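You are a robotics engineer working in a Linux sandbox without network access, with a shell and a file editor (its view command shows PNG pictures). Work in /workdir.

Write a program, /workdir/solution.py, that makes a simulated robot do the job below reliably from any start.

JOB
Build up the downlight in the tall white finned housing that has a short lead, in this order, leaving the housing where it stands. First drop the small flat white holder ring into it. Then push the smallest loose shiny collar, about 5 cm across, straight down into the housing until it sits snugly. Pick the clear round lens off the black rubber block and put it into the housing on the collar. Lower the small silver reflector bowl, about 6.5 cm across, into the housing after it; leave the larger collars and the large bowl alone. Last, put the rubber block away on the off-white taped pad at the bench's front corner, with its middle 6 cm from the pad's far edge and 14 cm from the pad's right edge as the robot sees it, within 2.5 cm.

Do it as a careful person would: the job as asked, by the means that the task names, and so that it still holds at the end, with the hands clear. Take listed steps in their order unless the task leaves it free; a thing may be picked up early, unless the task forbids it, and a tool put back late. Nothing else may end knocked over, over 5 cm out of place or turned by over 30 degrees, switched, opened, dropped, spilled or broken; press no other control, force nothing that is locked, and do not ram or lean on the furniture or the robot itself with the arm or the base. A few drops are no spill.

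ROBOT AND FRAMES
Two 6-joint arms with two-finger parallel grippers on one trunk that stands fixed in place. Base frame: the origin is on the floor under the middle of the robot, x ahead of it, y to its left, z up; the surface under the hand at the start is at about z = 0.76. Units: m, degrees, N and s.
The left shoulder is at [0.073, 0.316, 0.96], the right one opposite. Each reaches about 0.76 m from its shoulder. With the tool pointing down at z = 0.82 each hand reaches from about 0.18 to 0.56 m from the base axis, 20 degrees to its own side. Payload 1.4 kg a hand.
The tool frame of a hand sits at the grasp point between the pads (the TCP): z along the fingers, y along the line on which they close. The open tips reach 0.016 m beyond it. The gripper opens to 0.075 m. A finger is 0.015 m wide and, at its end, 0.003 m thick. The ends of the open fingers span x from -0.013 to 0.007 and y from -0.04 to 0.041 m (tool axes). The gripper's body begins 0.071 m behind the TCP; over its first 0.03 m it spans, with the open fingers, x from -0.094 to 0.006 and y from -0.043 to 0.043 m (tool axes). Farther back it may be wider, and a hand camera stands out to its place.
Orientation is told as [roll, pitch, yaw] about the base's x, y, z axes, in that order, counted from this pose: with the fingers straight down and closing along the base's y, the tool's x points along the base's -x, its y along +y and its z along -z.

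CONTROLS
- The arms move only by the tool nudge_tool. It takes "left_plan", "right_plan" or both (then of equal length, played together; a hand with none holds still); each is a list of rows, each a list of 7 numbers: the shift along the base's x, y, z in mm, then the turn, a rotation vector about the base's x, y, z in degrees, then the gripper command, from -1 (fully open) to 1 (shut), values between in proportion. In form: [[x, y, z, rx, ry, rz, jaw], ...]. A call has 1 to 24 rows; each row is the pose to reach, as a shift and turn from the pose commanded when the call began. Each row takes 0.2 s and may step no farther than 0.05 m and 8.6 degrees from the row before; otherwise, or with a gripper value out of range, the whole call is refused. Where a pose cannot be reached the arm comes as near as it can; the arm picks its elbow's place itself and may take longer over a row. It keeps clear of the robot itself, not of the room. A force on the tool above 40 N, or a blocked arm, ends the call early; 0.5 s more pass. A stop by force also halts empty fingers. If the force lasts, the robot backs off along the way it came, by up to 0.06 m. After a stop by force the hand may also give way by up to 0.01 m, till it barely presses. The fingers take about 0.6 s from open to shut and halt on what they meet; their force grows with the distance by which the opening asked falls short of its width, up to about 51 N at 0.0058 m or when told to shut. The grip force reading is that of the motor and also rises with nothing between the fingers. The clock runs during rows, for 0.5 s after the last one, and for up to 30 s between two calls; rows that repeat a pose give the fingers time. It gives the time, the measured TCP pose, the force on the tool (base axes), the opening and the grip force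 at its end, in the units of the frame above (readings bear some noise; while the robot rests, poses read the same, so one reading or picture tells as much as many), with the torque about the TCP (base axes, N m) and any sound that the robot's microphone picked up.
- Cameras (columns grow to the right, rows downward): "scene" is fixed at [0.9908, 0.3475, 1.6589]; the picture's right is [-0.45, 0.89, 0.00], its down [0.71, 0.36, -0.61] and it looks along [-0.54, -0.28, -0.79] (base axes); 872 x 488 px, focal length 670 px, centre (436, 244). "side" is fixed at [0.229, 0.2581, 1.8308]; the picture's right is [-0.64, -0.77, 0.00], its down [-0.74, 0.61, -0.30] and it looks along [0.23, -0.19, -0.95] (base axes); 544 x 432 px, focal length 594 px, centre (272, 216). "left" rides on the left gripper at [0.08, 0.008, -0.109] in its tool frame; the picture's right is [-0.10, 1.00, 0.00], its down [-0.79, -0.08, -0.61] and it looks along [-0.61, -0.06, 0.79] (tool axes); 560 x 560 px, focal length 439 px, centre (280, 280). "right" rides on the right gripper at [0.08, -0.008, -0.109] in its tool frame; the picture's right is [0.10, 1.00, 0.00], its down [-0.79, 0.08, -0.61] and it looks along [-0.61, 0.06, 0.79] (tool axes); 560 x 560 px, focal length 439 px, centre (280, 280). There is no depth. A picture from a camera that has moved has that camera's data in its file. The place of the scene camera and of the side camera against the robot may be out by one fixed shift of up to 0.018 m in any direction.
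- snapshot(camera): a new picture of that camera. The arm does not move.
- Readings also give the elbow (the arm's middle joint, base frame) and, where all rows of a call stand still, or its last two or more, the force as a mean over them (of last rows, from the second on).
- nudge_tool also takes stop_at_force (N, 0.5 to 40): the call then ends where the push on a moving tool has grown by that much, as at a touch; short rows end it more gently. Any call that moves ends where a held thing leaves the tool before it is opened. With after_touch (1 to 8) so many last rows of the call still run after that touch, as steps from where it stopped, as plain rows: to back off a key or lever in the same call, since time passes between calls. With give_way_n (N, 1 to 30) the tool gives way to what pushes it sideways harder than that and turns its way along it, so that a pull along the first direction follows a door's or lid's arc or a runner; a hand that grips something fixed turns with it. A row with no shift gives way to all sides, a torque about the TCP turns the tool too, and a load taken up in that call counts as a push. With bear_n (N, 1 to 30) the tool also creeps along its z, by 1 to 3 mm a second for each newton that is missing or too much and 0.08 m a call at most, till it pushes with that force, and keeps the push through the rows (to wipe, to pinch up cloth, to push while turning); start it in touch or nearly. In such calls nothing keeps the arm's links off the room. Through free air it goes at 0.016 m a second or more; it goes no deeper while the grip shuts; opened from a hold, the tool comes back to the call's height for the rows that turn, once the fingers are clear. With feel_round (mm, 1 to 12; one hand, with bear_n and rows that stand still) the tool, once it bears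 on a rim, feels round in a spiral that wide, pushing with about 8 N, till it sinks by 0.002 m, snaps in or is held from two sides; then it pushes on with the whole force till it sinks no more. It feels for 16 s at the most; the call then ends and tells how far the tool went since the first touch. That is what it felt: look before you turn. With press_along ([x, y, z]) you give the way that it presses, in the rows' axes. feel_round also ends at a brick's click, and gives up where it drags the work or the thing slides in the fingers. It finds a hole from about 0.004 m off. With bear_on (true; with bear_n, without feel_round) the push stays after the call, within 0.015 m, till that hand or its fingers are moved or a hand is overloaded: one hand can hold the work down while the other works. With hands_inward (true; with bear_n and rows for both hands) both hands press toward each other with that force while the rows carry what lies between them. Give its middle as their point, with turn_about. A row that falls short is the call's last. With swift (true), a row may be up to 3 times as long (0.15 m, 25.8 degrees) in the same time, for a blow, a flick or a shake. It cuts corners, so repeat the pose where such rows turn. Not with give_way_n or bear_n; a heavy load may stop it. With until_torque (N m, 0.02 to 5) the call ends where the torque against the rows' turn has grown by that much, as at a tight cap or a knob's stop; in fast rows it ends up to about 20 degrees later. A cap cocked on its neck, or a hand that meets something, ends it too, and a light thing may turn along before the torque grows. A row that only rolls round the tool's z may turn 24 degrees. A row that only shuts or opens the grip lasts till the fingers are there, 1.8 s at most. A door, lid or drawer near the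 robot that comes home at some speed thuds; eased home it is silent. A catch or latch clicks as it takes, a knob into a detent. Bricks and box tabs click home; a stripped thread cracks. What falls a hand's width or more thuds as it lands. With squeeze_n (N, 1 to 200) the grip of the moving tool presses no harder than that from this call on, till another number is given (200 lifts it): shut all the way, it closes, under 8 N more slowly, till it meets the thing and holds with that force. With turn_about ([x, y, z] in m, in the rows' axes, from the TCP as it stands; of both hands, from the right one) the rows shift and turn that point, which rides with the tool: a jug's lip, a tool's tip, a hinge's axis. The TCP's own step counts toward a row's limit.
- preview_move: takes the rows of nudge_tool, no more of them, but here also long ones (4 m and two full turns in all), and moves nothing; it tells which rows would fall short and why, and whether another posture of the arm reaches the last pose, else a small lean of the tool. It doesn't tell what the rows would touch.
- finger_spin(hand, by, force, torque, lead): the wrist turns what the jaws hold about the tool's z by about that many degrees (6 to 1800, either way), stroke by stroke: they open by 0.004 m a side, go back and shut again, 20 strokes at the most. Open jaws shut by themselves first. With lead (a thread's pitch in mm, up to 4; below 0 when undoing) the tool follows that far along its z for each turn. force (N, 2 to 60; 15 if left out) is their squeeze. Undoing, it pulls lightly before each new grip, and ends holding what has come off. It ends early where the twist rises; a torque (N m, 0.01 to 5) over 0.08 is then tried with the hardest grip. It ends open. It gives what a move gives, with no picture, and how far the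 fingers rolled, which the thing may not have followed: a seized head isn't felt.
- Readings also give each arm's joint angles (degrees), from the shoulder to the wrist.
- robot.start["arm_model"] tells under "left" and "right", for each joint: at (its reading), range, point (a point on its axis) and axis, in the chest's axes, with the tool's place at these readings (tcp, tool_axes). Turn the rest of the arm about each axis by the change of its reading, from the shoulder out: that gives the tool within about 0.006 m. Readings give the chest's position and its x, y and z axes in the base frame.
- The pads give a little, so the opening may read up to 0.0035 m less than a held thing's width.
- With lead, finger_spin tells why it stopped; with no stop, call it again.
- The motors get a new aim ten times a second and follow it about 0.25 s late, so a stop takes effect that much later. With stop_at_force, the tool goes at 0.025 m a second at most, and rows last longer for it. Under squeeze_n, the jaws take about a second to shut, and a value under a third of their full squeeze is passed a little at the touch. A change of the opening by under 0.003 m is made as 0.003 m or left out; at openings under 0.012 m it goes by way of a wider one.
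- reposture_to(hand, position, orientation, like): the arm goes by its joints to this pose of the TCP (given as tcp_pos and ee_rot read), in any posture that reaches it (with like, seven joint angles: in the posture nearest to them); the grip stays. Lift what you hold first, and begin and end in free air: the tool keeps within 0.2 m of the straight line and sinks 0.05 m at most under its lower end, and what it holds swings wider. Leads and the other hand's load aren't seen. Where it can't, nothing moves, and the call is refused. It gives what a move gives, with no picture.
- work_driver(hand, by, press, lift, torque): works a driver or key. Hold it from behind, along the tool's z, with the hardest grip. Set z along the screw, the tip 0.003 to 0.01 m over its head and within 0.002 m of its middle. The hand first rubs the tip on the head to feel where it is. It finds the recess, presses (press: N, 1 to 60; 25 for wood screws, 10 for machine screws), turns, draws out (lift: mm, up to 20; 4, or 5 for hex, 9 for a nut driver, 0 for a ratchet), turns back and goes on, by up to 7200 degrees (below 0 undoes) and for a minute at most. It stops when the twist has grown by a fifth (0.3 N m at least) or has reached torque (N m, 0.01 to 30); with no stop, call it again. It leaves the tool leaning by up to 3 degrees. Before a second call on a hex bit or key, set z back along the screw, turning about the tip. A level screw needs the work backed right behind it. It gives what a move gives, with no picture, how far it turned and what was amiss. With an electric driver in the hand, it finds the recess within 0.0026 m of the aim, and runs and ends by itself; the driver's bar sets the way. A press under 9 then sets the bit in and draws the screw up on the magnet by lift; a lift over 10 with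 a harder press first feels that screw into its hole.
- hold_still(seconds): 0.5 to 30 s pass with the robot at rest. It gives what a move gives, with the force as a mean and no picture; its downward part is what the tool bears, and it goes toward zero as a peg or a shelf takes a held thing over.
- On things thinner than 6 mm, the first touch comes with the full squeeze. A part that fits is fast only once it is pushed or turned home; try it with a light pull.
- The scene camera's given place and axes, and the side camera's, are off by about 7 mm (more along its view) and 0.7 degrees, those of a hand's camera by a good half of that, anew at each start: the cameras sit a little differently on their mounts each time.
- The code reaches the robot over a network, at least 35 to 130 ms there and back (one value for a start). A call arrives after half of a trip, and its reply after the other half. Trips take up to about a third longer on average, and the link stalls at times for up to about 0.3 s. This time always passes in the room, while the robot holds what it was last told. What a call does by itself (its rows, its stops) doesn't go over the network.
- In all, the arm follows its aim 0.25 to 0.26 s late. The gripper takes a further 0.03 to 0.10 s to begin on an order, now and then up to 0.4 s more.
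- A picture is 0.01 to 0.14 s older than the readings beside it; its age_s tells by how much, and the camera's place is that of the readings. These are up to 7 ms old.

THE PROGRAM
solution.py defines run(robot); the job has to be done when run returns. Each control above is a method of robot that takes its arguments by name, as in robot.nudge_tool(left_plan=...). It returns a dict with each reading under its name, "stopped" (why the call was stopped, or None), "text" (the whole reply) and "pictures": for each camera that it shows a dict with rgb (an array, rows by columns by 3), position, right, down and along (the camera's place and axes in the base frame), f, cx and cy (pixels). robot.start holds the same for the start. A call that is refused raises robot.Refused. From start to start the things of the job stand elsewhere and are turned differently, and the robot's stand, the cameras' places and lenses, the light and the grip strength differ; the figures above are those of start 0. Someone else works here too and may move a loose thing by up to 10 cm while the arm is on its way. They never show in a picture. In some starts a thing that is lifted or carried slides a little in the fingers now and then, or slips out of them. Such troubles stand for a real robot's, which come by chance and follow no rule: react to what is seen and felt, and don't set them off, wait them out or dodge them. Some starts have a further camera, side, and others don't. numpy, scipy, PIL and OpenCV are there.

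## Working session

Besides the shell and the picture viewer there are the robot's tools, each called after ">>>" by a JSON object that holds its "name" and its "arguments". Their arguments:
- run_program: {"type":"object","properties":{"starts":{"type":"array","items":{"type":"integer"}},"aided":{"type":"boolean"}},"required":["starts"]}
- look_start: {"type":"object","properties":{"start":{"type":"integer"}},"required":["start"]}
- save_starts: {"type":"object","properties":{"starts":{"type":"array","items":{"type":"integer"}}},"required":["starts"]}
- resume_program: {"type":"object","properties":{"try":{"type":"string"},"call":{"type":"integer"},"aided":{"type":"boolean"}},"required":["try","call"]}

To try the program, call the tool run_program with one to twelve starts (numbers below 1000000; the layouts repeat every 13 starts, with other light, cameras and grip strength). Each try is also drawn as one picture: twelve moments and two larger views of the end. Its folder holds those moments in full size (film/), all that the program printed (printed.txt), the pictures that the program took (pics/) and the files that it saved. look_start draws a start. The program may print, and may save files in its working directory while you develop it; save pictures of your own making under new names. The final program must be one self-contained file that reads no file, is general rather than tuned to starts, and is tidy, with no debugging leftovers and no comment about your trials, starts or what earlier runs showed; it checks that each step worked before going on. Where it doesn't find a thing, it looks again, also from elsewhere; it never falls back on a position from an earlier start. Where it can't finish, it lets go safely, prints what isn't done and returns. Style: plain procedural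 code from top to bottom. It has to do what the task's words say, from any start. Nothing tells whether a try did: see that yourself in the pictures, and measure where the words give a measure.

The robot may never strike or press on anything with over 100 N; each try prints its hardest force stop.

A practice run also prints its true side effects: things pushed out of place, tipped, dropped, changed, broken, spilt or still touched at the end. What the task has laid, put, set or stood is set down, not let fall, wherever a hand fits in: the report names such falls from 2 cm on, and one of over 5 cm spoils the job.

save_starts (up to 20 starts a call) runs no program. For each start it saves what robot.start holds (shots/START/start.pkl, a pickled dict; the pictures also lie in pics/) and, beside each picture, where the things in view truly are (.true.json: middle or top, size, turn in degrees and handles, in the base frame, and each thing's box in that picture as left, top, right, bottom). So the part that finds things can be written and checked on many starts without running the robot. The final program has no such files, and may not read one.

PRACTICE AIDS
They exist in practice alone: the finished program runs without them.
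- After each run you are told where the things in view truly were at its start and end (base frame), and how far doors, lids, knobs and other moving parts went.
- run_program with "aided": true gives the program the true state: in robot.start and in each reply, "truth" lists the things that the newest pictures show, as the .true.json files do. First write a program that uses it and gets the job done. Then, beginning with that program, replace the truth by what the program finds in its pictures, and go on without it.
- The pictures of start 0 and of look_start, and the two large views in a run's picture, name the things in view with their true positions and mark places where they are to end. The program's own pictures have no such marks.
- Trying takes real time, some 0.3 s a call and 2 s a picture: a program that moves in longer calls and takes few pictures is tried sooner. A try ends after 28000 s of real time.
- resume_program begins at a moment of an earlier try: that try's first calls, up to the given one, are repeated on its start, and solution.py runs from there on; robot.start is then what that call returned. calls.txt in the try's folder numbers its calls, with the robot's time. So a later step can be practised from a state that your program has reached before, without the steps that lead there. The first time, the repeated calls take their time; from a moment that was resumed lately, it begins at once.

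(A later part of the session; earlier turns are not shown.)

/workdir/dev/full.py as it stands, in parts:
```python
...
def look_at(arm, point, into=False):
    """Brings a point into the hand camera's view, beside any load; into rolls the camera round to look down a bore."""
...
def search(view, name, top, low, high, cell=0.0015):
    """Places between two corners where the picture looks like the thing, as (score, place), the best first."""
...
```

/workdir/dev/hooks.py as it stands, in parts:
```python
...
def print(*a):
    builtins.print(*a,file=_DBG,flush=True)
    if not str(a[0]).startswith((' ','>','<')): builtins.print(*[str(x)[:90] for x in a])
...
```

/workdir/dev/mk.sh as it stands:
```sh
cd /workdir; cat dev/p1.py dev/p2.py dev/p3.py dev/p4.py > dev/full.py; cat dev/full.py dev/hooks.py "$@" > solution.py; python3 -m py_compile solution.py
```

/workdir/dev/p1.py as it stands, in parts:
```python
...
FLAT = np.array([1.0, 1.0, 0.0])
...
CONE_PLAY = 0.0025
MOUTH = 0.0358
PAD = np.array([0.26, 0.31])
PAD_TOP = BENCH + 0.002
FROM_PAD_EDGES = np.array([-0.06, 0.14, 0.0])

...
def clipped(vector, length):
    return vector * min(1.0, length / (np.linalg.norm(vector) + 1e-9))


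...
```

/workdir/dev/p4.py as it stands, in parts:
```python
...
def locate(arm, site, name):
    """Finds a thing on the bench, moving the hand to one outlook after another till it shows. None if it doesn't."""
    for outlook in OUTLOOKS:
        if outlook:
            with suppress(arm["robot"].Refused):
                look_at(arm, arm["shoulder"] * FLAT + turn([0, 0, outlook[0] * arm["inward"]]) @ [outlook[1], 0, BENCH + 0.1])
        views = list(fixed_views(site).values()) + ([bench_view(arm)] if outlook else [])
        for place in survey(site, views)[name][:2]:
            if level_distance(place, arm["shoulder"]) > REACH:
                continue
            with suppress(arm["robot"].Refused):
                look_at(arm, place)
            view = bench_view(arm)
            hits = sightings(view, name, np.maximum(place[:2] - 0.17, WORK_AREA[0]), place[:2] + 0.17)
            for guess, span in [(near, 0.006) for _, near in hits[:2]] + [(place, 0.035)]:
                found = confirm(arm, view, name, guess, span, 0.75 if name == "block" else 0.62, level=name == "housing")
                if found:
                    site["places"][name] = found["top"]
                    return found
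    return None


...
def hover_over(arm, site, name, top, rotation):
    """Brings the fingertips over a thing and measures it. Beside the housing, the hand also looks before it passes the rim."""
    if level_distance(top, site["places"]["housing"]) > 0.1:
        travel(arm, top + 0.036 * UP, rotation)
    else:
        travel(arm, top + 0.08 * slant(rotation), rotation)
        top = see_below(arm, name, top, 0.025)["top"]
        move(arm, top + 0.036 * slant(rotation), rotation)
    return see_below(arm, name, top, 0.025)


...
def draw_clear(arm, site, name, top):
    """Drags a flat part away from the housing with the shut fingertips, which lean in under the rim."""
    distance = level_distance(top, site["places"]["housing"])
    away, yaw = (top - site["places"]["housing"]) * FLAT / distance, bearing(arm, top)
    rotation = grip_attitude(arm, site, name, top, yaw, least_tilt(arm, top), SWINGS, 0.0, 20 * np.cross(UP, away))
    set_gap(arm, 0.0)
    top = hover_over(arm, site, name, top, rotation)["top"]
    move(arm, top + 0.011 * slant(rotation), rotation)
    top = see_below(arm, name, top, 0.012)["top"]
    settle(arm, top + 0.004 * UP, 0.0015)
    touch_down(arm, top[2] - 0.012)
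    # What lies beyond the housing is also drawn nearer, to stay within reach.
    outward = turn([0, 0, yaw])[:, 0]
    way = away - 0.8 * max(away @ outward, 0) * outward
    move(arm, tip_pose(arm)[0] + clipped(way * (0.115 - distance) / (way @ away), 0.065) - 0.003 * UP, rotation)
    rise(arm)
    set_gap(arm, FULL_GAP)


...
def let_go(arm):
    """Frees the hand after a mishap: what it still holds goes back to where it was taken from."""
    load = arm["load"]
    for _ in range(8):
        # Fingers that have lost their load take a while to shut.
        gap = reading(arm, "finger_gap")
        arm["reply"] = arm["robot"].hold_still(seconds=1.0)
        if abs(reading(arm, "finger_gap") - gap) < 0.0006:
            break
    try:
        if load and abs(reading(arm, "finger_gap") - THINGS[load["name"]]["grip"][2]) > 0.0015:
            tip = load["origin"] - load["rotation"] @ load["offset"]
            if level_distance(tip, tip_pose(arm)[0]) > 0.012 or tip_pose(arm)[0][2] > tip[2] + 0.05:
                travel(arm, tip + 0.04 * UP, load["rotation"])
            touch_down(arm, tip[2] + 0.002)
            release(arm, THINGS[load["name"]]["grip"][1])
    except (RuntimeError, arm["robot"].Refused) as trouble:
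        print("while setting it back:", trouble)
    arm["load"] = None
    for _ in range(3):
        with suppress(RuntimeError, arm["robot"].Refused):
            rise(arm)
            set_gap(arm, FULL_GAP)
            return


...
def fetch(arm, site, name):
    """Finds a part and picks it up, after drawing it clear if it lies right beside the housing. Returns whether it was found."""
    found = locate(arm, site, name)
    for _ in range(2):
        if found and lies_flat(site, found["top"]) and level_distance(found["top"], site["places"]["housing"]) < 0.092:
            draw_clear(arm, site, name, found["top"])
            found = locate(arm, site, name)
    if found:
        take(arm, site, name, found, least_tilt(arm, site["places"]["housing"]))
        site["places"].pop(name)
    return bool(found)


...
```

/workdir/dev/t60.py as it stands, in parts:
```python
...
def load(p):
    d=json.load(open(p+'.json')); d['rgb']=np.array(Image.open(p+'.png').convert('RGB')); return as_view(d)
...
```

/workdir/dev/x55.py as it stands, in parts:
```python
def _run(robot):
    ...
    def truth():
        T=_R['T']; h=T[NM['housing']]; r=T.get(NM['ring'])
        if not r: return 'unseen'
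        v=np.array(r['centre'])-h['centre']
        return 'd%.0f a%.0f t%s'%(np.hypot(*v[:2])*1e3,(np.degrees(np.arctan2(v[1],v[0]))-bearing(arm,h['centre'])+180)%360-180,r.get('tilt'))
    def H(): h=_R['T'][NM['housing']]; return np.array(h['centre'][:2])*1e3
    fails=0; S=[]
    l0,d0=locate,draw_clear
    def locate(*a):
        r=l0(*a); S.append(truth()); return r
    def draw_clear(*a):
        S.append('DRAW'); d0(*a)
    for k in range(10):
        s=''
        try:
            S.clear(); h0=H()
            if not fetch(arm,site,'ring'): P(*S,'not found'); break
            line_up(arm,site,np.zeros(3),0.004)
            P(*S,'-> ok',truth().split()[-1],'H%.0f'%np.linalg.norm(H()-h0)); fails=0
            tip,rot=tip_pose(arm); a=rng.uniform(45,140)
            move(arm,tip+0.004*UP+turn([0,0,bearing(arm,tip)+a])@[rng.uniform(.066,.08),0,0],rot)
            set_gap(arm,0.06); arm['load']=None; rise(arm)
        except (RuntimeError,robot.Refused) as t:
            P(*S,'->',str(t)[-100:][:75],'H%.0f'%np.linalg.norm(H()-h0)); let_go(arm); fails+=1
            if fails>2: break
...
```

```bash
cd /workdir; f(){ sed 's/  */ /g; s/ H \[[0-9 -]*\] t0//; s/\[ /[/g' | cut -c1-140; }; echo == 287; grep -m1 -B13 "raised take RuntimeError('the fingers missed" runs/110_start287/dbg.txt | f;  grep -B11 "raised take RuntimeError('the fingers missed" runs/110_start287/dbg.txt | tail -12 | f; echo == 283;  grep -B7 -A1 "STOPPED" runs/110_start283/dbg.txt | f; echo == 288; awk '/> locate/{n=NR} {a[NR]=$0} END{for(i=n;i<=NR;i++)print a[i]}' runs/110_start288/dbg.txt | grep -v "^ *\. " | f | head -30
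```

```text
== 287
 . 99 gap>52.0 tip [534.9 184.5 894.6] F [4.7 -0.5 -0.1] gap 52.4/0 rin-H [65 77] bot 760 t0
 . 100 travel<hover_over tip [570.3 175.6 879.6] F [-8.8 0.8 -0.9] gap 52.4/0 rin-H [65 77] bot 760 t0
 . 101 move<travel tip [611.5 165.8 870.3] F [-8.9 -0.8 -1. ] gap 52.4/0 rin-H [65 77] bot 760 t0
 . 102 move<travel tip [610.3 165.4 800.3] F [-2.9 -0.2 1.5] gap 52.4/0 rin-H [65 77] bot 760 t0
 [21] confirm ring [613.7 169.2 764.2] d [2.3 3.8 -1.4] tilt [0.4 -0.3] q 0.99 err [1.7 4.2 1.2]
 . 104 move<take tip [612.9 171.6 774.7] F [8.5 -0.8 0.4] gap 52.4/0 rin-H [65 77] bot 760 t0
 [22] confirm ring [613.2 168.9 764.2] d [-0.2 0. 0.1] tilt [0.1 0.1] q 0.99 err [1.2 3.9 1.2]
 . 106 move<take tip [615.5 167.9 762.2] F [1.7 1.7 3.1] gap 52.1/0 rin-H [65 77] bot 760 t0
 . 107 trim<settle tip [615.3 167.7 762.5] F [7.4 1.3 1.8] gap 52.1/0 rin-H [65 77] bot 760 t0
 . 108 trim<settle tip [614.5 167.5 762.7] F [5.4 -0.1 0.6] gap 52.4/0 rin-H [65 77] bot 760 t0
 . 109 trim<settle tip [614.4 167.7 762.4] F [-2. -0.4 2. ] gap 52.4/0 rin-H [65 77] bot 760 t0
 . 110 gap>0.0 tip [615.6 167.1 762.4] F [0.8 1.2 2. ] gap 0.0/24 rin-H [72 61] bot 760 t0
 . 111 gap>52.0 tip [610.9 163.7 765.6] F [-0.3 0.6 1.3] gap 52.4/0 rin-H [72 61] bot 760 t0
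< raised take RuntimeError('the fingers missed the ring')
 . 359 move<travel tip [624.6 160.4 873.5] F [-12.3 1.1 -1.5] gap 50.8/0 rin-H [79 72] bot 760 t0
 . 360 move<travel tip [624.9 159.7 800. ] F [8.3 -2.1 1.1] gap 50.8/0 rin-H [79 72] bot 760 t0
 [81] confirm ring [626.1 162.8 765.5] d [1.1 3. -0. ] tilt [0.2 0.1] q 0.99 err [0.1 2.8 2.5]
 . 362 move<take tip [623.8 164.6 777.2] F [-0.9 -0.5 2.1] gap 50.8/0 rin-H [79 72] bot 760 t0
 [82] confirm ring [626.1 163. 765.3] d [-0.1 0.4 -0.2] tilt [0.1 -0.1] q 1.00 err [0.1 3. 2.3]
 . 364 move<take tip [627.4 162.1 763.1] F [-10.2 -0.1 1.4] gap 50.8/0 rin-H [79 72] bot 760 t0
 . 365 trim<settle tip [627.3 161.9 763. ] F [-6.7 1.7 1.7] gap 50.8/0 rin-H [79 72] bot 760 t0
 . 366 trim<settle tip [627.4 161.9 763. ] F [-6.7 1.6 2.2] gap 50.8/0 rin-H [79 72] bot 760 t0
 . 367 trim<settle tip [627.4 161.9 763. ] F [-7.4 0.8 2.9] gap 50.8/0 rin-H [79 72] bot 760 t0
 . 368 gap>0.0 tip [630.8 162.7 766.3] F [-0.5 0.1 1.5] gap 0.0/35 rin-H [91 64] bot 760 t0
 . 369 gap>52.0 tip [629.8 162.7 763.4] F [-3.2 0.5 1.7] gap 52.1/0 rin-H [91 64] bot 760 t0
< raised take RuntimeError('the fingers missed the ring')
== 283
 . 167 move<travel tip [509.5 183. 872.9] F [4.5 -1.1 1.4] gap 52.5/0 rin-H [-3 136] bot 760 t0
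 . 168 move<travel tip [508.4 184. 798.4] F [-2.9 0.7 1.3] gap 52.5/0 rin-H [-3 136] bot 760 t0
 [40] confirm ring [510.4 184.3 763.6] d [0.7 0.8 -1.9] tilt [0.2 -0.1] q 1.00 err [-0.6 -0.7 0.6]
 . 170 move<take tip [510. 184. 775.1] F [-4.2 1. 1.4] gap 52.5/0 rin-H [-3 136] bot 760 t0
 [41] confirm ring [510.4 184.7 763.5] d [0.1 0.6 -0.1] tilt [-0.2 0.1] q 1.00 err [-0.6 -0.3 0.5]
 . 172 move<take tip [509. 184.8 759.4] F [-0.5 -1.7 2.6] gap 52.5/0 rin-H [-3 136] bot 760 t0
 . 173 gap>0.0 tip [511.2 185.1 759.4] F [1.2 -0.8 1.2] gap 37.0/12 rin-H [-1 135] bot 760 t0
 STOPPED reposture_to stopped (left hand): the held thing left the tool; the commanded pose is now the measured one 
 . 174 move<take tip [507.8 186.1 774.1] F [1.6 0.1 1.7] gap 26.0/0 rin-H [-1 134] bot 760 t0
--
 . 184 move<travel tip [510.8 181.6 870.3] F [8.1 -3.3 1. ] gap 51.2/0 rin-H [-1 134] bot 760 t0
 . 185 move<travel tip [510.6 181.4 800.9] F [2.2 -1.1 2. ] gap 51.2/0 rin-H [-1 134] bot 760 t0
 [43] confirm ring [512.6 184.2 762.8] d [1.1 2.3 -3.1] tilt [-0. -0.] q 1.00 err [-0.4 1.2 -0.2]
 . 187 move<take tip [511.6 184.4 773.8] F [0.6 -0.3 1.7] gap 51.2/0 rin-H [-1 134] bot 760 t0
 [44] confirm ring [512.7 183.7 762.6] d [0.1 -0.5 -0.3] tilt [-0. -0.2] q 1.00 err [-0.3 0.7 -0.4]
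 . 189 move<take tip [511.5 182.6 759.2] F [-0.2 0.3 4. ] gap 51.2/0 rin-H [-1 134] bot 760 t0
 . 190 gap>0.0 tip [511.8 183. 759.3] F [0.7 0.6 3.5] gap 36.3/12 rin-H [0 134] bot 760 t0
 STOPPED reposture_to stopped (left hand): the held thing left the tool; the commanded pose is now the measured one 
 . 191 move<take tip [508.6 183.3 773.8] F [-6.1 1.7 0. ] gap 25.4/0 rin-H [0 133] bot 760 t0
== 288
> locate ['ring'] t=70.8 call=82
 [21] confirm ring [552.4 81.4 770.4] d [-5.6 0.9 7.4] tilt [-0.1 0.1] q 0.58 err [-1.6 -4.6 7.4]
 [22] confirm ring [552.4 81.4 770.3] d [-1.6 -1.1 7.3] tilt [-0.1 0.1] q 0.58 err [-1.6 -4.6 7.3]
 [23] confirm ring [558.9 617.9 745.7] d [14.4 7.9 -17.3] tilt [0.5 -0.2] q 0.36 err [4.9 531.9 -17.3]
 [24] confirm ring [527.4 601.4 780.7] d [22.9 1.4 17.7] tilt [0.4 -0.1] q 0.30 err [-26.6 515.4 17.7]
 [25] confirm ring [554.8 83.8 767.9] d [-4.7 0.3 4.9] tilt [-0.1 -0.3] q 0.53 err [0.8 -2.2 4.9]
 [26] confirm ring [555.9 83.4 766.3] d [3.4 2.4 3.3] tilt [-0.3 -0.5] q 0.53 err [1.9 -2.6 3.3]
 [27] confirm ring [559.5 617.9 744.8] d [15. 7.9 -18.2] tilt [0.6 -0.4] q 0.40 err [5.5 531.9 -18.2]
 [28] confirm ring [524.5 599.2 784.9] d [21.5 -0.8 21.9] tilt [0. -0.] q 0.31 err [-29.5 513.2 21.9]
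 [29] confirm ring [553. 83.3 770.1] d [-5. 1.3 7.1] tilt [-0. -0.2] q 0.57 err [-1. -2.7 7.1]
 [30] confirm ring [553. 83.3 770.1] d [-1. 2.3 7.1] tilt [-0. -0.2] q 0.57 err [-1. -2.7 7.1]
 [31] confirm ring [522.7 598.7 787.8] d [-23.3 -11.3 24.8] tilt [0.3 0.1] q 0.34 err [-31.3 512.7 24.8]
 [32] confirm ring [560.4 618.9 744.1] d [55.9 18.9 -18.9] tilt [0.6 -0.4] q 0.33 err [6.4 532.9 -18.9]
 [33] confirm ring [551.9 79.8 769.6] d [-4.6 0.8 6.6] tilt [-0.1 0.1] q 0.57 err [-2.1 -6.2 6.6]
 [34] confirm ring [551.9 79.8 769.5] d [-0.6 -1.2 6.5] tilt [-0.1 0.1] q 0.57 err [-2.1 -6.2 6.5]
 [35] confirm ring [513. 596.2 798.8] d [-31.5 -13.8 35.8] tilt [-0.2 -0.7] q 0.35 err [-41. 510.2 35.8]
 [36] confirm ring [559.7 618.1 744.9] d [55.2 18.1 -18.1] tilt [0.4 -0.6] q 0.33 err [5.7 532.1 -18.1]
 [37] confirm ring [554. 82.4 767.6] d [-4. 0.4 4.6] tilt [-0.3 -0.2] q 0.55 err [-0. -3.6 4.6]
 [38] confirm ring [554. 82.4 767.6] d [1.5 1.4 4.6] tilt [-0.3 -0.1] q 0.55 err [-0. -3.6 4.6]
 [39] confirm ring [560. 618.8 744.7] d [15.5 7.3 -18.3] tilt [0.4 -0.7] q 0.35 err [6. 532.8 -18.3]
 [40] confirm ring [548.7 614.7 752.8] d [44.2 14.7 -10.2] tilt [0. 0.1] q 0.29 err [-5.3 528.7 -10.2]
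 [41] confirm ring [553.6 83.3 769.2] d [-4.4 1.3 6.2] tilt [-0. -0.2] q 0.56 err [-0.4 -2.7 6.2]
 [42] confirm ring [553.8 83.3 768.9] d [1.3 2.3 5.9] tilt [-0. -0.3] q 0.56 err [-0.2 -2.7 5.9]
 [43] confirm ring [558.3 617.4 746.4] d [13.8 7.4 -16.6] tilt [0.3 -0.3] q 0.33 err [4.3 531.4 -16.6]
 [44] confirm ring [525.9 599.7 783.2] d [21.4 -0.3 20.2] tilt [0.4 0. ] q 0.31 err [-28.1 513.7 20.2]
 [45] confirm ring [553.6 83.8 769. ] d [-4.4 0.3 6. ] tilt [-0. -0.] q 0.53 err [-0.4 -2.2 6. ]
 [46] confirm ring [552. 84.3 771.2] d [-0.5 3.3 8.2] tilt [0.1 0.2] q 0.52 err [-2. -1.7 8.2]
 [47] confirm ring [549.2 615. 755. ] d [-0.3 -1.5 -8. ] tilt [0. -0.3] q 0.31 err [-4.8 529. -8. ]
 [48] confirm ring [553.8 83.2 768.4] d [-4.2 -0.3 5.4] tilt [-0.3 0. ] q 0.53 err [-0.2 -2.8 5.4]
 [49] confirm ring [554.2 83.1 767.8] d [1.7 2.1 4.8] tilt [-0.3 -0.1] q 0.53 err [0.2 -2.9 4.8]
```

```bash
cd /workdir; python3 - <<'EOF'
import pickle,cv2,numpy as np,glob,re
L=pickle.load(open('runs/110_start287/log.pkl','rb'))
ims=[]
for k in (22,82):
    v=L[k]['view']; t=v['tool']; print(k,'tilt',np.degrees(np.arccos(-t[2,2])),'yaw',np.degrees(np.arctan2(-t[0,1],t[1,1])),'roll',np.degrees(t[2,1]))
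    ims.append(cv2.imdecode(v['jpg'],1))
L2=pickle.load(open('runs/110_start288/log.pkl','rb')); ims.append(cv2.imdecode(L2[21]['view']['jpg'],1))
cv2.imwrite('/tmp/m.png',np.hstack([cv2.resize(i,(440,440)) for i in ims]))
for run in sorted(glob.glob('runs/110_*')):
    T=open(run+'/dbg.txt').read(); L=pickle.load(open(run+'/log.pkl','rb')); o=[]
    for seg in T.split("> take ['ring'")[1:]:
        seg=re.split(r'> let_go|> locate',seg)[0]; m=re.search(r'gap>0\.0 tip .* gap ([\d.]+)/',seg)
        if not m: continue
        k=int(re.findall(r'\[(\d+)\] confirm ring',seg[:m.start()])[-1]); t=L[k]['view']['tool']
        ti=re.findall(r'rin-H.* t(\d+)',seg)
        o.append('ti%.0f y%.0f g%s t%s%s'%(np.degrees(np.arccos(-t[2,2])),np.degrees(np.arctan2(-t[0,1],t[1,1])),m[1],ti[-1],' LOST' if 'left the' in seg else ''))
    print(run[-3:],' | '.join(o))
EOF
```

```text
22 tilt 40.82327900652619 yaw -78.94520165912871 roll -0.3650541883583728
82 tilt 36.73156520042595 yaw -54.03763440789356 roll -0.16508088608018848
282 ti25 y7 g36.8 t0 | ti25 y-41 g36.8 t0 | ti25 y-20 g36.8 t0 | ti29 y-20 g36.8 t0 | ti39 y-42 g36.8 t0 | ti25 y-42 g36.8 t0 | ti37 y-65 g36.8 t0 LOST
283 ti23 y-3 g37.0 t0 | ti11 y0 g37.0 t0 | ti23 y-38 g37.2 t0 | ti17 y-35 g37.0 t0 LOST | ti23 y-34 g36.3 t0 LOST
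285 ti23 y-9 g36.2 t0 | ti29 y-71 g36.7 t0 LOST
286 ti33 y13 g37.2 t0 LOST | ti33 y25 g37.0 t0 | ti33 y-67 g35.9 t0 | ti27 y0 g35.7 t0 LOST | ti39 y-40 g37.0 t0 | ti39 y-20 g36.9 t0 LOST | ti39 y-20 g36.9 t0 | ti35 y-21 g37.2 t0 | ti39 y-65 g0.0 t0
287 ti23 y-1 g36.9 t0 | ti41 y-79 g0.0 t0 | ti31 y-55 g36.6 t0 | ti23 y-77 g36.9 t0 | ti39 y-54 g36.9 t0 | ti41 y-79 g0.0 t0 | ti31 y-56 g36.9 t0 | ti37 y-54 g0.0 t0 | ti41 y-55 g36.6 t0
288 ti23 y-34 g36.6 t0 | ti23 y-107 g36.9 t0
```

View /tmp/m.png

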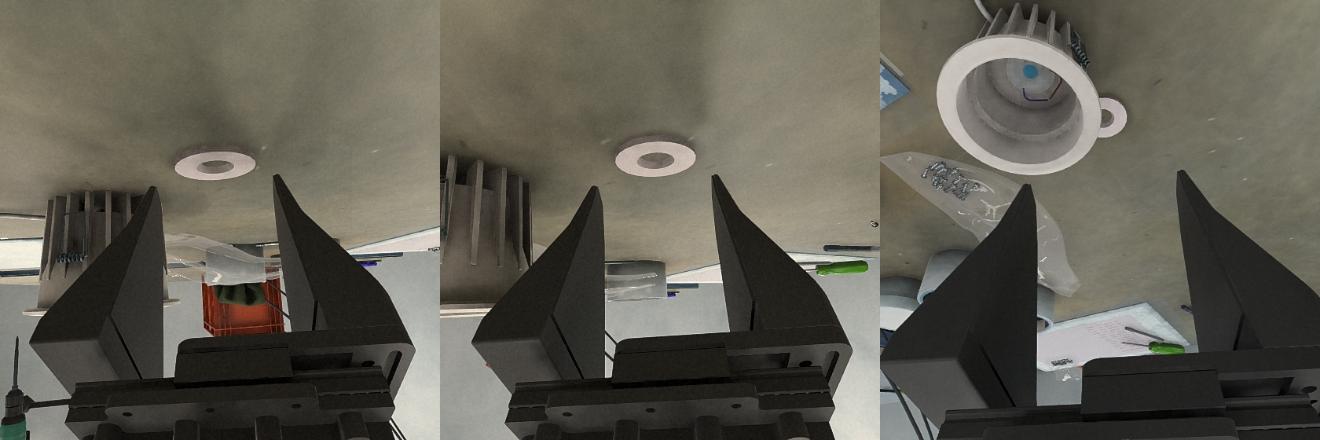

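```bash
cd /workdir; cat > /tmp/ed.py <<'EOF'
def sub(path, a, b):
    s=open(path).read(); assert s.count(a)==1,(path,a,s.count(a)); open(path,'w').write(s.replace(a,b))
sub('dev/p1.py','''MOUTH = 0.0358
''','''MOUTH = 0.0358
# Nearer than this to the housing's axis, a thing is hard to see and to reach past the rim.
BESIDE = 0.1
''')
sub('dev/p4.py','''            with suppress(arm["robot"].Refused):
                look_at(arm, place)
''','''            away = (place - site["places"].get("housing", place)) * FLAT
            with suppress(arm["robot"].Refused):
                look_at(arm, place + away if np.linalg.norm(away) < BESIDE else place)
''')
sub('dev/p4.py','''site["places"]["housing"]) > 0.1:''','''site["places"]["housing"]) > BESIDE:''')
sub('dev/p4.py','''site["places"]["housing"]) < 0.092:''','''site["places"]["housing"]) < BESIDE:''')
sub('dev/p4.py','''clipped(way * (0.115 - distance) / (way @ away), 0.065)''','''clipped(way * (BESIDE + 0.04 - distance) / (way @ away), 0.075)''')
s=open('dev/x55.py').read()
s=s.replace('uniform(45,140)','uniform(25,150)').replace('range(10)','range(8)')
s=s.replace("            S.clear(); h0=H()\n","""            S.clear(); h0=H()
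            if k and truth()[0]=='d' and int(truth().split()[0][1:])<30: P('inside'); break
""")
open('dev/x55.py','w').write(s)
EOF
python3 /tmp/ed.py; sh dev/mk.sh dev/x55.py
```

```text
(no output)
```

>>> {"name": "run_program", "arguments": {"starts": [287,288,289,292,293], "aided": true}}

```text
start 287: the program ran to its end; ended at 278 s after 278 calls; force stops 0; side effects: none; picture: runs/111_start287/film.png
truly, at the start (base frame, m): holder ring middle [0.569, 0.35, 0.762], turned 107.0 degrees; downlight housing middle [0.547, 0.088, 0.794], turned -76.0 degrees; reflector collar middle [0.36, 0.04, 0.774], turned -90.0 degrees; first housing mouth top [0.547, 0.088, 0.775], turned -68.0 degrees; lens middle [0.34, 0.14, 0.785], turned -90.0 degrees; reflector middle [0.38, 0.24, 0.776], turned -90.0 degrees; rubber block middle [0.34, 0.14, 0.772], turned -90.0 degrees; taped work pad top [0.334, -0.182, 0.762], turned -90.0 degrees; right driver bit middle [0.325, -0.305, 0.917], turned to -0.0 degrees (shut 0.0, open 360.0); tape roll middle [0.449, -0.368, 0.786], turned -90.0 degrees; right torque collar middle [0.325, -0.305, 0.971], turned to 60.0 degrees (shut 0.0, open 200.0); right start lever middle [0.338, -0.326, 1.057], turned to -0.0 degrees (shut 0.0, open 4.0); LED test bulb middle [0.367, -0.501, 0.69], turned 0.0 degrees; electric screwdriver middle [0.326, -0.305, 1.085], turned -60.0 degrees; rail light plug middle [0.504, -0.511, 0.701], turned 180.0 degrees; tissue paper middle [0.264, -0.215, 0.762], its own corners [[0.224, -0.196, 0.762], [0.245, -0.255, 0.762], [0.303, -0.233, 0.762], [0.282, -0.175, 0.762]], 100% lying open
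truly, at the end (base frame, m): holder ring middle [0.614, 0.091, 0.762], turned 72.0 degrees; downlight housing middle [0.547, 0.088, 0.794], turned -76.0 degrees; reflector collar middle [0.36, 0.04, 0.774], turned -90.0 degrees; first housing mouth top [0.547, 0.088, 0.775], turned -68.0 degrees; lens middle [0.34, 0.14, 0.785], turned -90.0 degrees; reflector middle [0.38, 0.24, 0.776], turned -90.0 degrees; rubber block middle [0.34, 0.14, 0.772], turned -90.0 degrees; taped work pad top [0.334, -0.182, 0.762], turned -90.0 degrees; tape roll middle [0.449, -0.368, 0.786], turned -90.0 degrees; right torque collar middle [0.325, -0.305, 0.971], turned to 60.0 degrees (shut 0.0, open 200.0); downlight lead middle [0.498, 0.078, 0.764]; lead connector middle [0.46, 0.086, 0.763], turned -106.0 degrees; right start lever middle [0.338, -0.326, 1.057], turned to -0.0 degrees (shut 0.0, open 4.0); LED test bulb middle [0.367, -0.501, 0.69], turned 0.0 degrees; screw bag middle [0.622, -0.061, 0.784]; electric screwdriver middle [0.326, -0.305, 1.085], turned -60.0 degrees
truly, parts that move: right driver bit turns from 0 (shut) to 360 (open) degrees: -0 at the start, -0 to -0 on the way, -0 at the end; right torque collar turns from 0 (shut) to 200 (open) degrees: 60 at the start, 60 to 60 on the way, 60 at the end; right start lever turns from 0 (shut) to 4 (open) degrees: -0 at the start, -0 to -0 on the way, -0 at the end; first housing left screw turns from 1800 (shut) to 0 (open) degrees: -0 at the start, -0 to -0 on the way, -0 at the end; test lamp switch turns from -11 (shut) to 11 (open) degrees: -11 at the start, -11 to -11 on the way, -11 at the end
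d263 a109 t0 -> ok t1 H0
d69 a55 t0 DRAW d75 a56 t0 DRAW d134 a70 t0 -> the fingers missed the ring H0
d137 a67 t0 -> the fingers missed the ring H0
d139 a67 t0 -> ok t0 H0
d69 a103 t0 DRAW d132 a102 t0 -> ok t0 H0
d67 a26 t0 not found

start 288: the program ran to its end; ended at 169 s after 202 calls; force stops 0; side effects: none; picture: runs/111_start288/film.png
truly, at the start (base frame, m): holder ring middle [0.56, 0.179, 0.762], turned 91.0 degrees; downlight housing middle [0.489, 0.065, 0.794], turned -85.0 degrees; reflector collar middle [0.36, 0.04, 0.774], turned -90.0 degrees; first housing mouth top [0.489, 0.065, 0.775], turned -77.0 degrees; lens middle [0.34, 0.14, 0.785], turned -90.0 degrees; reflector middle [0.38, 0.24, 0.776], turned -90.0 degrees; rubber block middle [0.34, 0.14, 0.772], turned -90.0 degrees; taped work pad top [0.334, -0.182, 0.762], turned -90.0 degrees; right torque collar middle [0.325, -0.305, 0.971], turned to 60.0 degrees (shut 0.0, open 200.0); electric screwdriver middle [0.326, -0.305, 1.085], turned -60.0 degrees; right driver bit middle [0.324, -0.305, 0.917], turned to -0.0 degrees (shut 0.0, open 360.0); right start lever middle [0.338, -0.326, 1.057], turned to -0.0 degrees (shut 0.0, open 4.0); tissue paper middle [0.31, 0.356, 0.762], its own corners [[0.301, 0.353, 0.764], [0.306, 0.347, 0.76], [0.319, 0.358, 0.76], [0.313, 0.365, 0.76]], 100% lying open; tissue paper middle [0.264, -0.215, 0.762], its own corners [[0.224, -0.196, 0.762], [0.245, -0.255, 0.762], [0.303, -0.233, 0.762], [0.282, -0.175, 0.762]], 100% lying open; lead connector middle [0.403, 0.077, 0.763], turned -115.0 degrees; downlight lead middle [0.439, 0.063, 0.764]
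truly, at the end (base frame, m): holder ring middle [0.557, 0.06, 0.762], turned 90.0 degrees; downlight housing middle [0.489, 0.065, 0.794], turned -85.0 degrees; reflector collar middle [0.36, 0.04, 0.774], turned -90.0 degrees; first housing mouth top [0.489, 0.065, 0.775], turned -77.0 degrees; lens middle [0.34, 0.14, 0.785], turned -90.0 degrees; reflector middle [0.38, 0.24, 0.776], turned -90.0 degrees; rubber block middle [0.34, 0.14, 0.772], turned -90.0 degrees; taped work pad top [0.334, -0.182, 0.762], turned -90.0 degrees; large reflector collar middle [0.512, 0.583, 0.78], turned -28.0 degrees; electric screwdriver middle [0.326, -0.305, 1.085], turned -60.0 degrees; large reflector collar middle [0.538, 0.672, 0.78], turned -42.0 degrees; large reflector collar middle [0.368, 0.702, 0.78], turned -22.0 degrees; right start lever middle [0.338, -0.326, 1.057], turned to -0.0 degrees (shut 0.0, open 4.0); right torque collar middle [0.325, -0.305, 0.971], turned to 60.0 degrees (shut 0.0, open 200.0); large reflector bowl middle [0.432, 0.778, 0.782], turned -42.0 degrees; right driver bit middle [0.324, -0.305, 0.917], turned to -0.0 degrees (shut 0.0, open 360.0)
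truly, parts that move: right torque collar turns from 0 (shut) to 200 (open) degrees: 60 at the start, 60 to 60 on the way, 60 at the end; right driver bit turns from 0 (shut) to 360 (open) degrees: -0 at the start, -0 to -0 on the way, -0 at the end; right start lever turns from 0 (shut) to 4 (open) degrees: -0 at the start, -0 to -0 on the way, -0 at the end; first housing left screw turns from 1800 (shut) to 0 (open) degrees: -0 at the start, -0 to -0 on the way, -0 at the end
d134 a87 t0 -> ok t2 H0
d83 a91 t0 DRAW d127 a93 t0 -> ok t0 H0
d68 a25 t0 not found

start 289: the program ran to its end; ended at 130 s after 133 calls; force stops 1, the hardest at 40 N; side effects: none; picture: runs/111_start289/film.png
truly, at the start (base frame, m): holder ring middle [0.587, 0.343, 0.762], turned 147.0 degrees; downlight housing middle [0.467, 0.103, 0.794], turned -89.0 degrees; reflector collar middle [0.36, 0.04, 0.774], turned -90.0 degrees; first housing mouth top [0.467, 0.103, 0.775], turned -81.0 degrees; lens middle [0.34, 0.14, 0.785], turned -90.0 degrees; reflector middle [0.38, 0.24, 0.776], turned -90.0 degrees; rubber block middle [0.34, 0.14, 0.772], turned -90.0 degrees; taped work pad top [0.334, -0.182, 0.762], turned -90.0 degrees; right torque collar middle [0.325, -0.305, 0.971], turned to 60.0 degrees (shut 0.0, open 200.0); electric screwdriver middle [0.326, -0.305, 1.085], turned -60.0 degrees; right driver bit middle [0.324, -0.305, 0.917], turned to -0.0 degrees (shut 0.0, open 360.0); right start lever middle [0.338, -0.326, 1.057], turned to -0.0 degrees (shut 0.0, open 4.0); tissue paper middle [0.31, 0.356, 0.762], its own corners [[0.301, 0.353, 0.764], [0.306, 0.347, 0.76], [0.319, 0.358, 0.76], [0.313, 0.365, 0.76]], 100% lying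 open; tissue paper middle [0.264, -0.215, 0.762], its own corners [[0.224, -0.196, 0.762], [0.245, -0.255, 0.762], [0.303, -0.233, 0.762], [0.282, -0.175, 0.762]], 100% lying open; lead connector middle [0.382, 0.12, 0.763], turned -119.0 degrees; downlight lead middle [0.418, 0.104, 0.764]
truly, at the end (base frame, m): holder ring middle [0.536, 0.141, 0.762], turned -96.0 degrees; downlight housing middle [0.467, 0.103, 0.794], turned -89.0 degrees; reflector collar middle [0.36, 0.04, 0.774], turned -90.0 degrees; first housing mouth top [0.467, 0.103, 0.775], turned -81.0 degrees; lens middle [0.34, 0.14, 0.785], turned -90.0 degrees; reflector middle [0.38, 0.24, 0.776], turned -90.0 degrees; rubber block middle [0.34, 0.14, 0.772], turned -90.0 degrees; taped work pad top [0.334, -0.182, 0.762], turned -90.0 degrees; downlight lead middle [0.418, 0.104, 0.764]; electric screwdriver middle [0.326, -0.305, 1.085], turned -60.0 degrees; lead connector middle [0.382, 0.12, 0.763], turned -119.0 degrees; right start lever middle [0.338, -0.326, 1.057], turned to -0.0 degrees (shut 0.0, open 4.0); right torque collar middle [0.325, -0.305, 0.971], turned to 60.0 degrees (shut 0.0, open 200.0); screw bag middle [0.622, -0.061, 0.784]; screw middle [0.565, -0.063, 0.762], turned 106.0 degrees; screw middle [0.54, -0.065, 0.762], turned 105.0 degrees
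truly, parts that move: right torque collar turns from 0 (shut) to 200 (open) degrees: 60 at the start, 60 to 60 on the way, 60 at the end; right driver bit turns from 0 (shut) to 360 (open) degrees: -0 at the start, -0 to -0 on the way, -0 at the end; right start lever turns from 0 (shut) to 4 (open) degrees: -0 at the start, -0 to -0 on the way, -0 at the end
d268 a89 t0 -> ok t2 H0
d98 a80 t180 -> ok t179 H0
d77 a54 t180 DRAW d79 a55 t180 DRAW -> the ring is not to be seen under the hand H0
d79 a55 t180 DRAW -> the ring is not to be seen under the hand H0
d79 a55 t180 DRAW -> the ring is not to be seen under the hand H0

start 292: the program ran to its end; ended at 393 s after 447 calls; force stops 0; side effects: none; picture: runs/111_start292/film.png
truly, at the start (base frame, m): holder ring middle [0.515, 0.127, 0.762], turned 3.0 degrees; downlight housing middle [0.593, 0.011, 0.794], turned -10.0 degrees; reflector collar middle [0.41, -0.06, 0.774], turned -90.0 degrees; first housing mouth top [0.593, 0.011, 0.775], turned -2.0 degrees; lens middle [0.39, 0.04, 0.785], turned -90.0 degrees; reflector middle [0.43, 0.14, 0.776], turned -90.0 degrees; rubber block middle [0.39, 0.04, 0.772], turned -90.0 degrees; taped work pad top [0.384, -0.282, 0.762], turned -90.0 degrees; large reflector collar middle [0.418, 0.602, 0.78], turned -22.0 degrees; tissue paper middle [0.36, 0.256, 0.762], its own corners [[0.351, 0.253, 0.764], [0.356, 0.247, 0.76], [0.369, 0.258, 0.76], [0.363, 0.265, 0.76]], 100% lying open; right torque collar middle [0.375, -0.405, 0.971], turned to 60.0 degrees (shut 0.0, open 200.0); tissue paper middle [0.313, -0.315, 0.762], its own corners [[0.274, -0.296, 0.762], [0.295, -0.355, 0.762], [0.353, -0.333, 0.762], [0.332,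 -0.275, 0.762]], 100% lying open; electric screwdriver middle [0.376, -0.405, 1.085], turned -60.0 degrees; right driver bit middle [0.374, -0.405, 0.917], turned to -0.0 degrees (shut 0.0, open 360.0); right start lever middle [0.388, -0.426, 1.057], turned to -0.0 degrees (shut 0.0, open 4.0); large reflector collar middle [0.562, 0.483, 0.78], turned -28.0 degrees
truly, at the end (base frame, m): holder ring middle [0.55, 0.077, 0.762], turned 37.0 degrees; downlight housing middle [0.582, 0.012, 0.794], turned -6.0 degrees; reflector collar middle [0.41, -0.06, 0.774], turned -90.0 degrees; first housing mouth top [0.582, 0.012, 0.775], turned 2.0 degrees; lens middle [0.39, 0.04, 0.785], turned -90.0 degrees; reflector middle [0.43, 0.14, 0.776], turned -90.0 degrees; rubber block middle [0.39, 0.04, 0.772], turned -90.0 degrees; taped work pad top [0.384, -0.282, 0.762], turned -90.0 degrees; downlight lead middle [0.573, -0.036, 0.764]; lead connector middle [0.55, -0.068, 0.763], turned -41.0 degrees; screw middle [0.59, -0.165, 0.762], turned 105.0 degrees; screw middle [0.578, -0.169, 0.762], turned 98.0 degrees; screw middle [0.615, -0.163, 0.762], turned 106.0 degrees; screw middle [0.598, -0.167, 0.762], turned 100.0 degrees; screw middle [0.598, -0.166, 0.766], turned -80.0 degrees; screw middle [0.607, -0.163, 0.762], turned -78.0 degrees
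truly, parts that move: right torque collar turns from 0 (shut) to 200 (open) degrees: 60 at the start, 60 to 60 on the way, 60 at the end; right driver bit turns from 0 (shut) to 360 (open) degrees: -0 at the start, -0 to -0 on the way, -0 at the end; right start lever turns from 0 (shut) to 4 (open) degrees: -0 at the start, -0 to -0 on the way, -0 at the end; first housing left screw turns from 1800 (shut) to 0 (open) degrees: -0 at the start, -0 to -0 on the way, -0 at the end
d140 a152 t0 -> stopped (left hand): the held thing left the tool; the commanded pose is no H0
d135 a151 t0 -> ok t2 H0
d60 a147 t180 DRAW d78 a146 t180 DRAW d112 a147 t180 -> ok t177 H0
d77 a137 t180 DRAW d125 a135 t180 -> ok t180 H0
d75 a49 t180 DRAW d134 a65 t180 -> ok t173 H1
d80 a134 t180 DRAW d122 a131 t180 -> ok t179 H0
d67 a146 t180 DRAW d127 a145 t180 -> ok t178 H0
d72 a68 t180 DRAW d77 a68 t180 DRAW d77 a68 t180 -> ok t179 H12

start 293: the program ran to its end; ended at 153 s after 181 calls; force stops 0; side effects: none; picture: runs/111_start293/film.png
truly, at the start (base frame, m): holder ring middle [0.6, 0.202, 0.762], turned -92.0 degrees; downlight housing middle [0.597, 0.033, 0.794], turned 115.0 degrees; reflector collar middle [0.41, -0.01, 0.774], turned -90.0 degrees; first housing mouth top [0.597, 0.033, 0.775], turned 123.0 degrees; lens middle [0.39, 0.09, 0.785], turned -90.0 degrees; reflector middle [0.43, 0.19, 0.776], turned -90.0 degrees; rubber block middle [0.39, 0.09, 0.772], turned -90.0 degrees; taped work pad top [0.384, -0.232, 0.762], turned -90.0 degrees; right torque collar middle [0.375, -0.355, 0.971], turned to 60.0 degrees (shut 0.0, open 200.0); electric screwdriver middle [0.376, -0.355, 1.085], turned -60.0 degrees; right driver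 bit middle [0.375, -0.355, 0.917], turned to -0.0 degrees (shut 0.0, open 360.0); right start lever middle [0.388, -0.376, 1.057], turned to -0.0 degrees (shut 0.0, open 4.0); tissue paper middle [0.314, -0.265, 0.762], its own corners [[0.274, -0.246, 0.762], [0.295, -0.305, 0.762], [0.353, -0.283, 0.762], [0.332, -0.225, 0.762]], 100% lying open; tissue paper middle [0.36, 0.306, 0.762], its own corners [[0.351, 0.303, 0.764], [0.356, 0.297, 0.76], [0.369, 0.309, 0.76], [0.363, 0.315, 0.76]], 100% lying open; large reflector collar middle [0.418, 0.652, 0.78], turned -22.0 degrees; small downlight housing middle [0.541, -0.219, 0.783], turned -90.0 degrees
truly, at the end (base frame, m): holder ring middle [0.665, 0.034, 0.764], turned -82.0 degrees; downlight housing middle [0.597, 0.033, 0.794], turned 115.0 degrees; reflector collar middle [0.41, -0.01, 0.774], turned -90.0 degrees; first housing mouth top [0.597, 0.033, 0.775], turned 123.0 degrees; lens middle [0.39, 0.09, 0.785], turned -90.0 degrees; reflector middle [0.43, 0.19, 0.776], turned -90.0 degrees; rubber block middle [0.39, 0.09, 0.772], turned -90.0 degrees; taped work pad top [0.384, -0.232, 0.762], turned -90.0 degrees; large reflector collar middle [0.418, 0.652, 0.78], turned -22.0 degrees; large reflector bowl middle [0.482, 0.728, 0.782], turned -42.0 degrees; electric screwdriver middle [0.376, -0.355, 1.085], turned -60.0 degrees; large reflector collar middle [0.562, 0.533, 0.78], turned -28.0 degrees; large reflector collar middle [0.588, 0.622, 0.78], turned -42.0 degrees; right torque collar middle [0.375, -0.355, 0.971], turned to 60.0 degrees (shut 0.0, open 200.0); right start lever middle [0.388, -0.376, 1.057], turned to -0.0 degrees (shut 0.0, open 4.0); yellow screwdriver middle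 [0.412, 0.891, 0.771], turned 12.0 degrees
truly, parts that move: right torque collar turns from 0 (shut) to 200 (open) degrees: 60 at the start, 60 to 60 on the way, 60 at the end; right driver bit turns from 0 (shut) to 360 (open) degrees: -0 at the start, -0 to -0 on the way, -0 at the end; right start lever turns from 0 (shut) to 4 (open) degrees: -0 at the start, -0 to -0 on the way, -0 at the end; first housing right screw turns from 1800 (shut) to 0 (open) degrees: -0 at the start, -0 to -0 on the way, -0 at the end
d169 a115 t0 -> ok t4 H0
d68 a27 t9 not found
```

```bash
cd /workdir; ls dev | tail -80; wc -l dev/p1.py dev/p2.py dev/p3.py dev/p4.py; cat dev/mk.sh
```

```text
t31.py
t32.py
t33.py
t34.py
t35.py
t36.py
t37.py
t38.py
t39.py
t4.py
t40.py
t43.py
t46.py
t47.py
t48.py
t49.py
t5.py
t50.py
t51.py
t52.py
t53.py
t54.py
t55.py
t56.py
t57.py
t58.py
t6.py
t60.py
t61.py
t62.py
t63.py
t7.py
t8.py
t9.py
tips.py
tr.sh
tri.py
view.py
vis.py
x1.py
x10.py
x11.py
x12.py
x13.py
x14.py
x15.py
x16.py
x17.py
x18.py
x19.py
x2.py
x20.py
x21.py
x22.py
x23.py
x24.py
x3.py
x4.py
x40.py
x41.py
x42.py
x43.py
x44.py
x45.py
x46.py
x47.py
x48.py
x49.py
x5.py
x50.py
x51.py
x52.py
x53.py
x54.py
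x55.py
x6.py
x7.py
x8.py
x9.py
xr.py
  163 dev/p1.py
  231 dev/p2.py
  322 dev/p3.py
  646 dev/p4.py
 1362 total
cd /workdir; cat dev/p1.py dev/p2.py dev/p3.py dev/p4.py > dev/full.py; cat dev/full.py dev/hooks.py "$@" > solution.py; python3 -m py_compile solution.py
```

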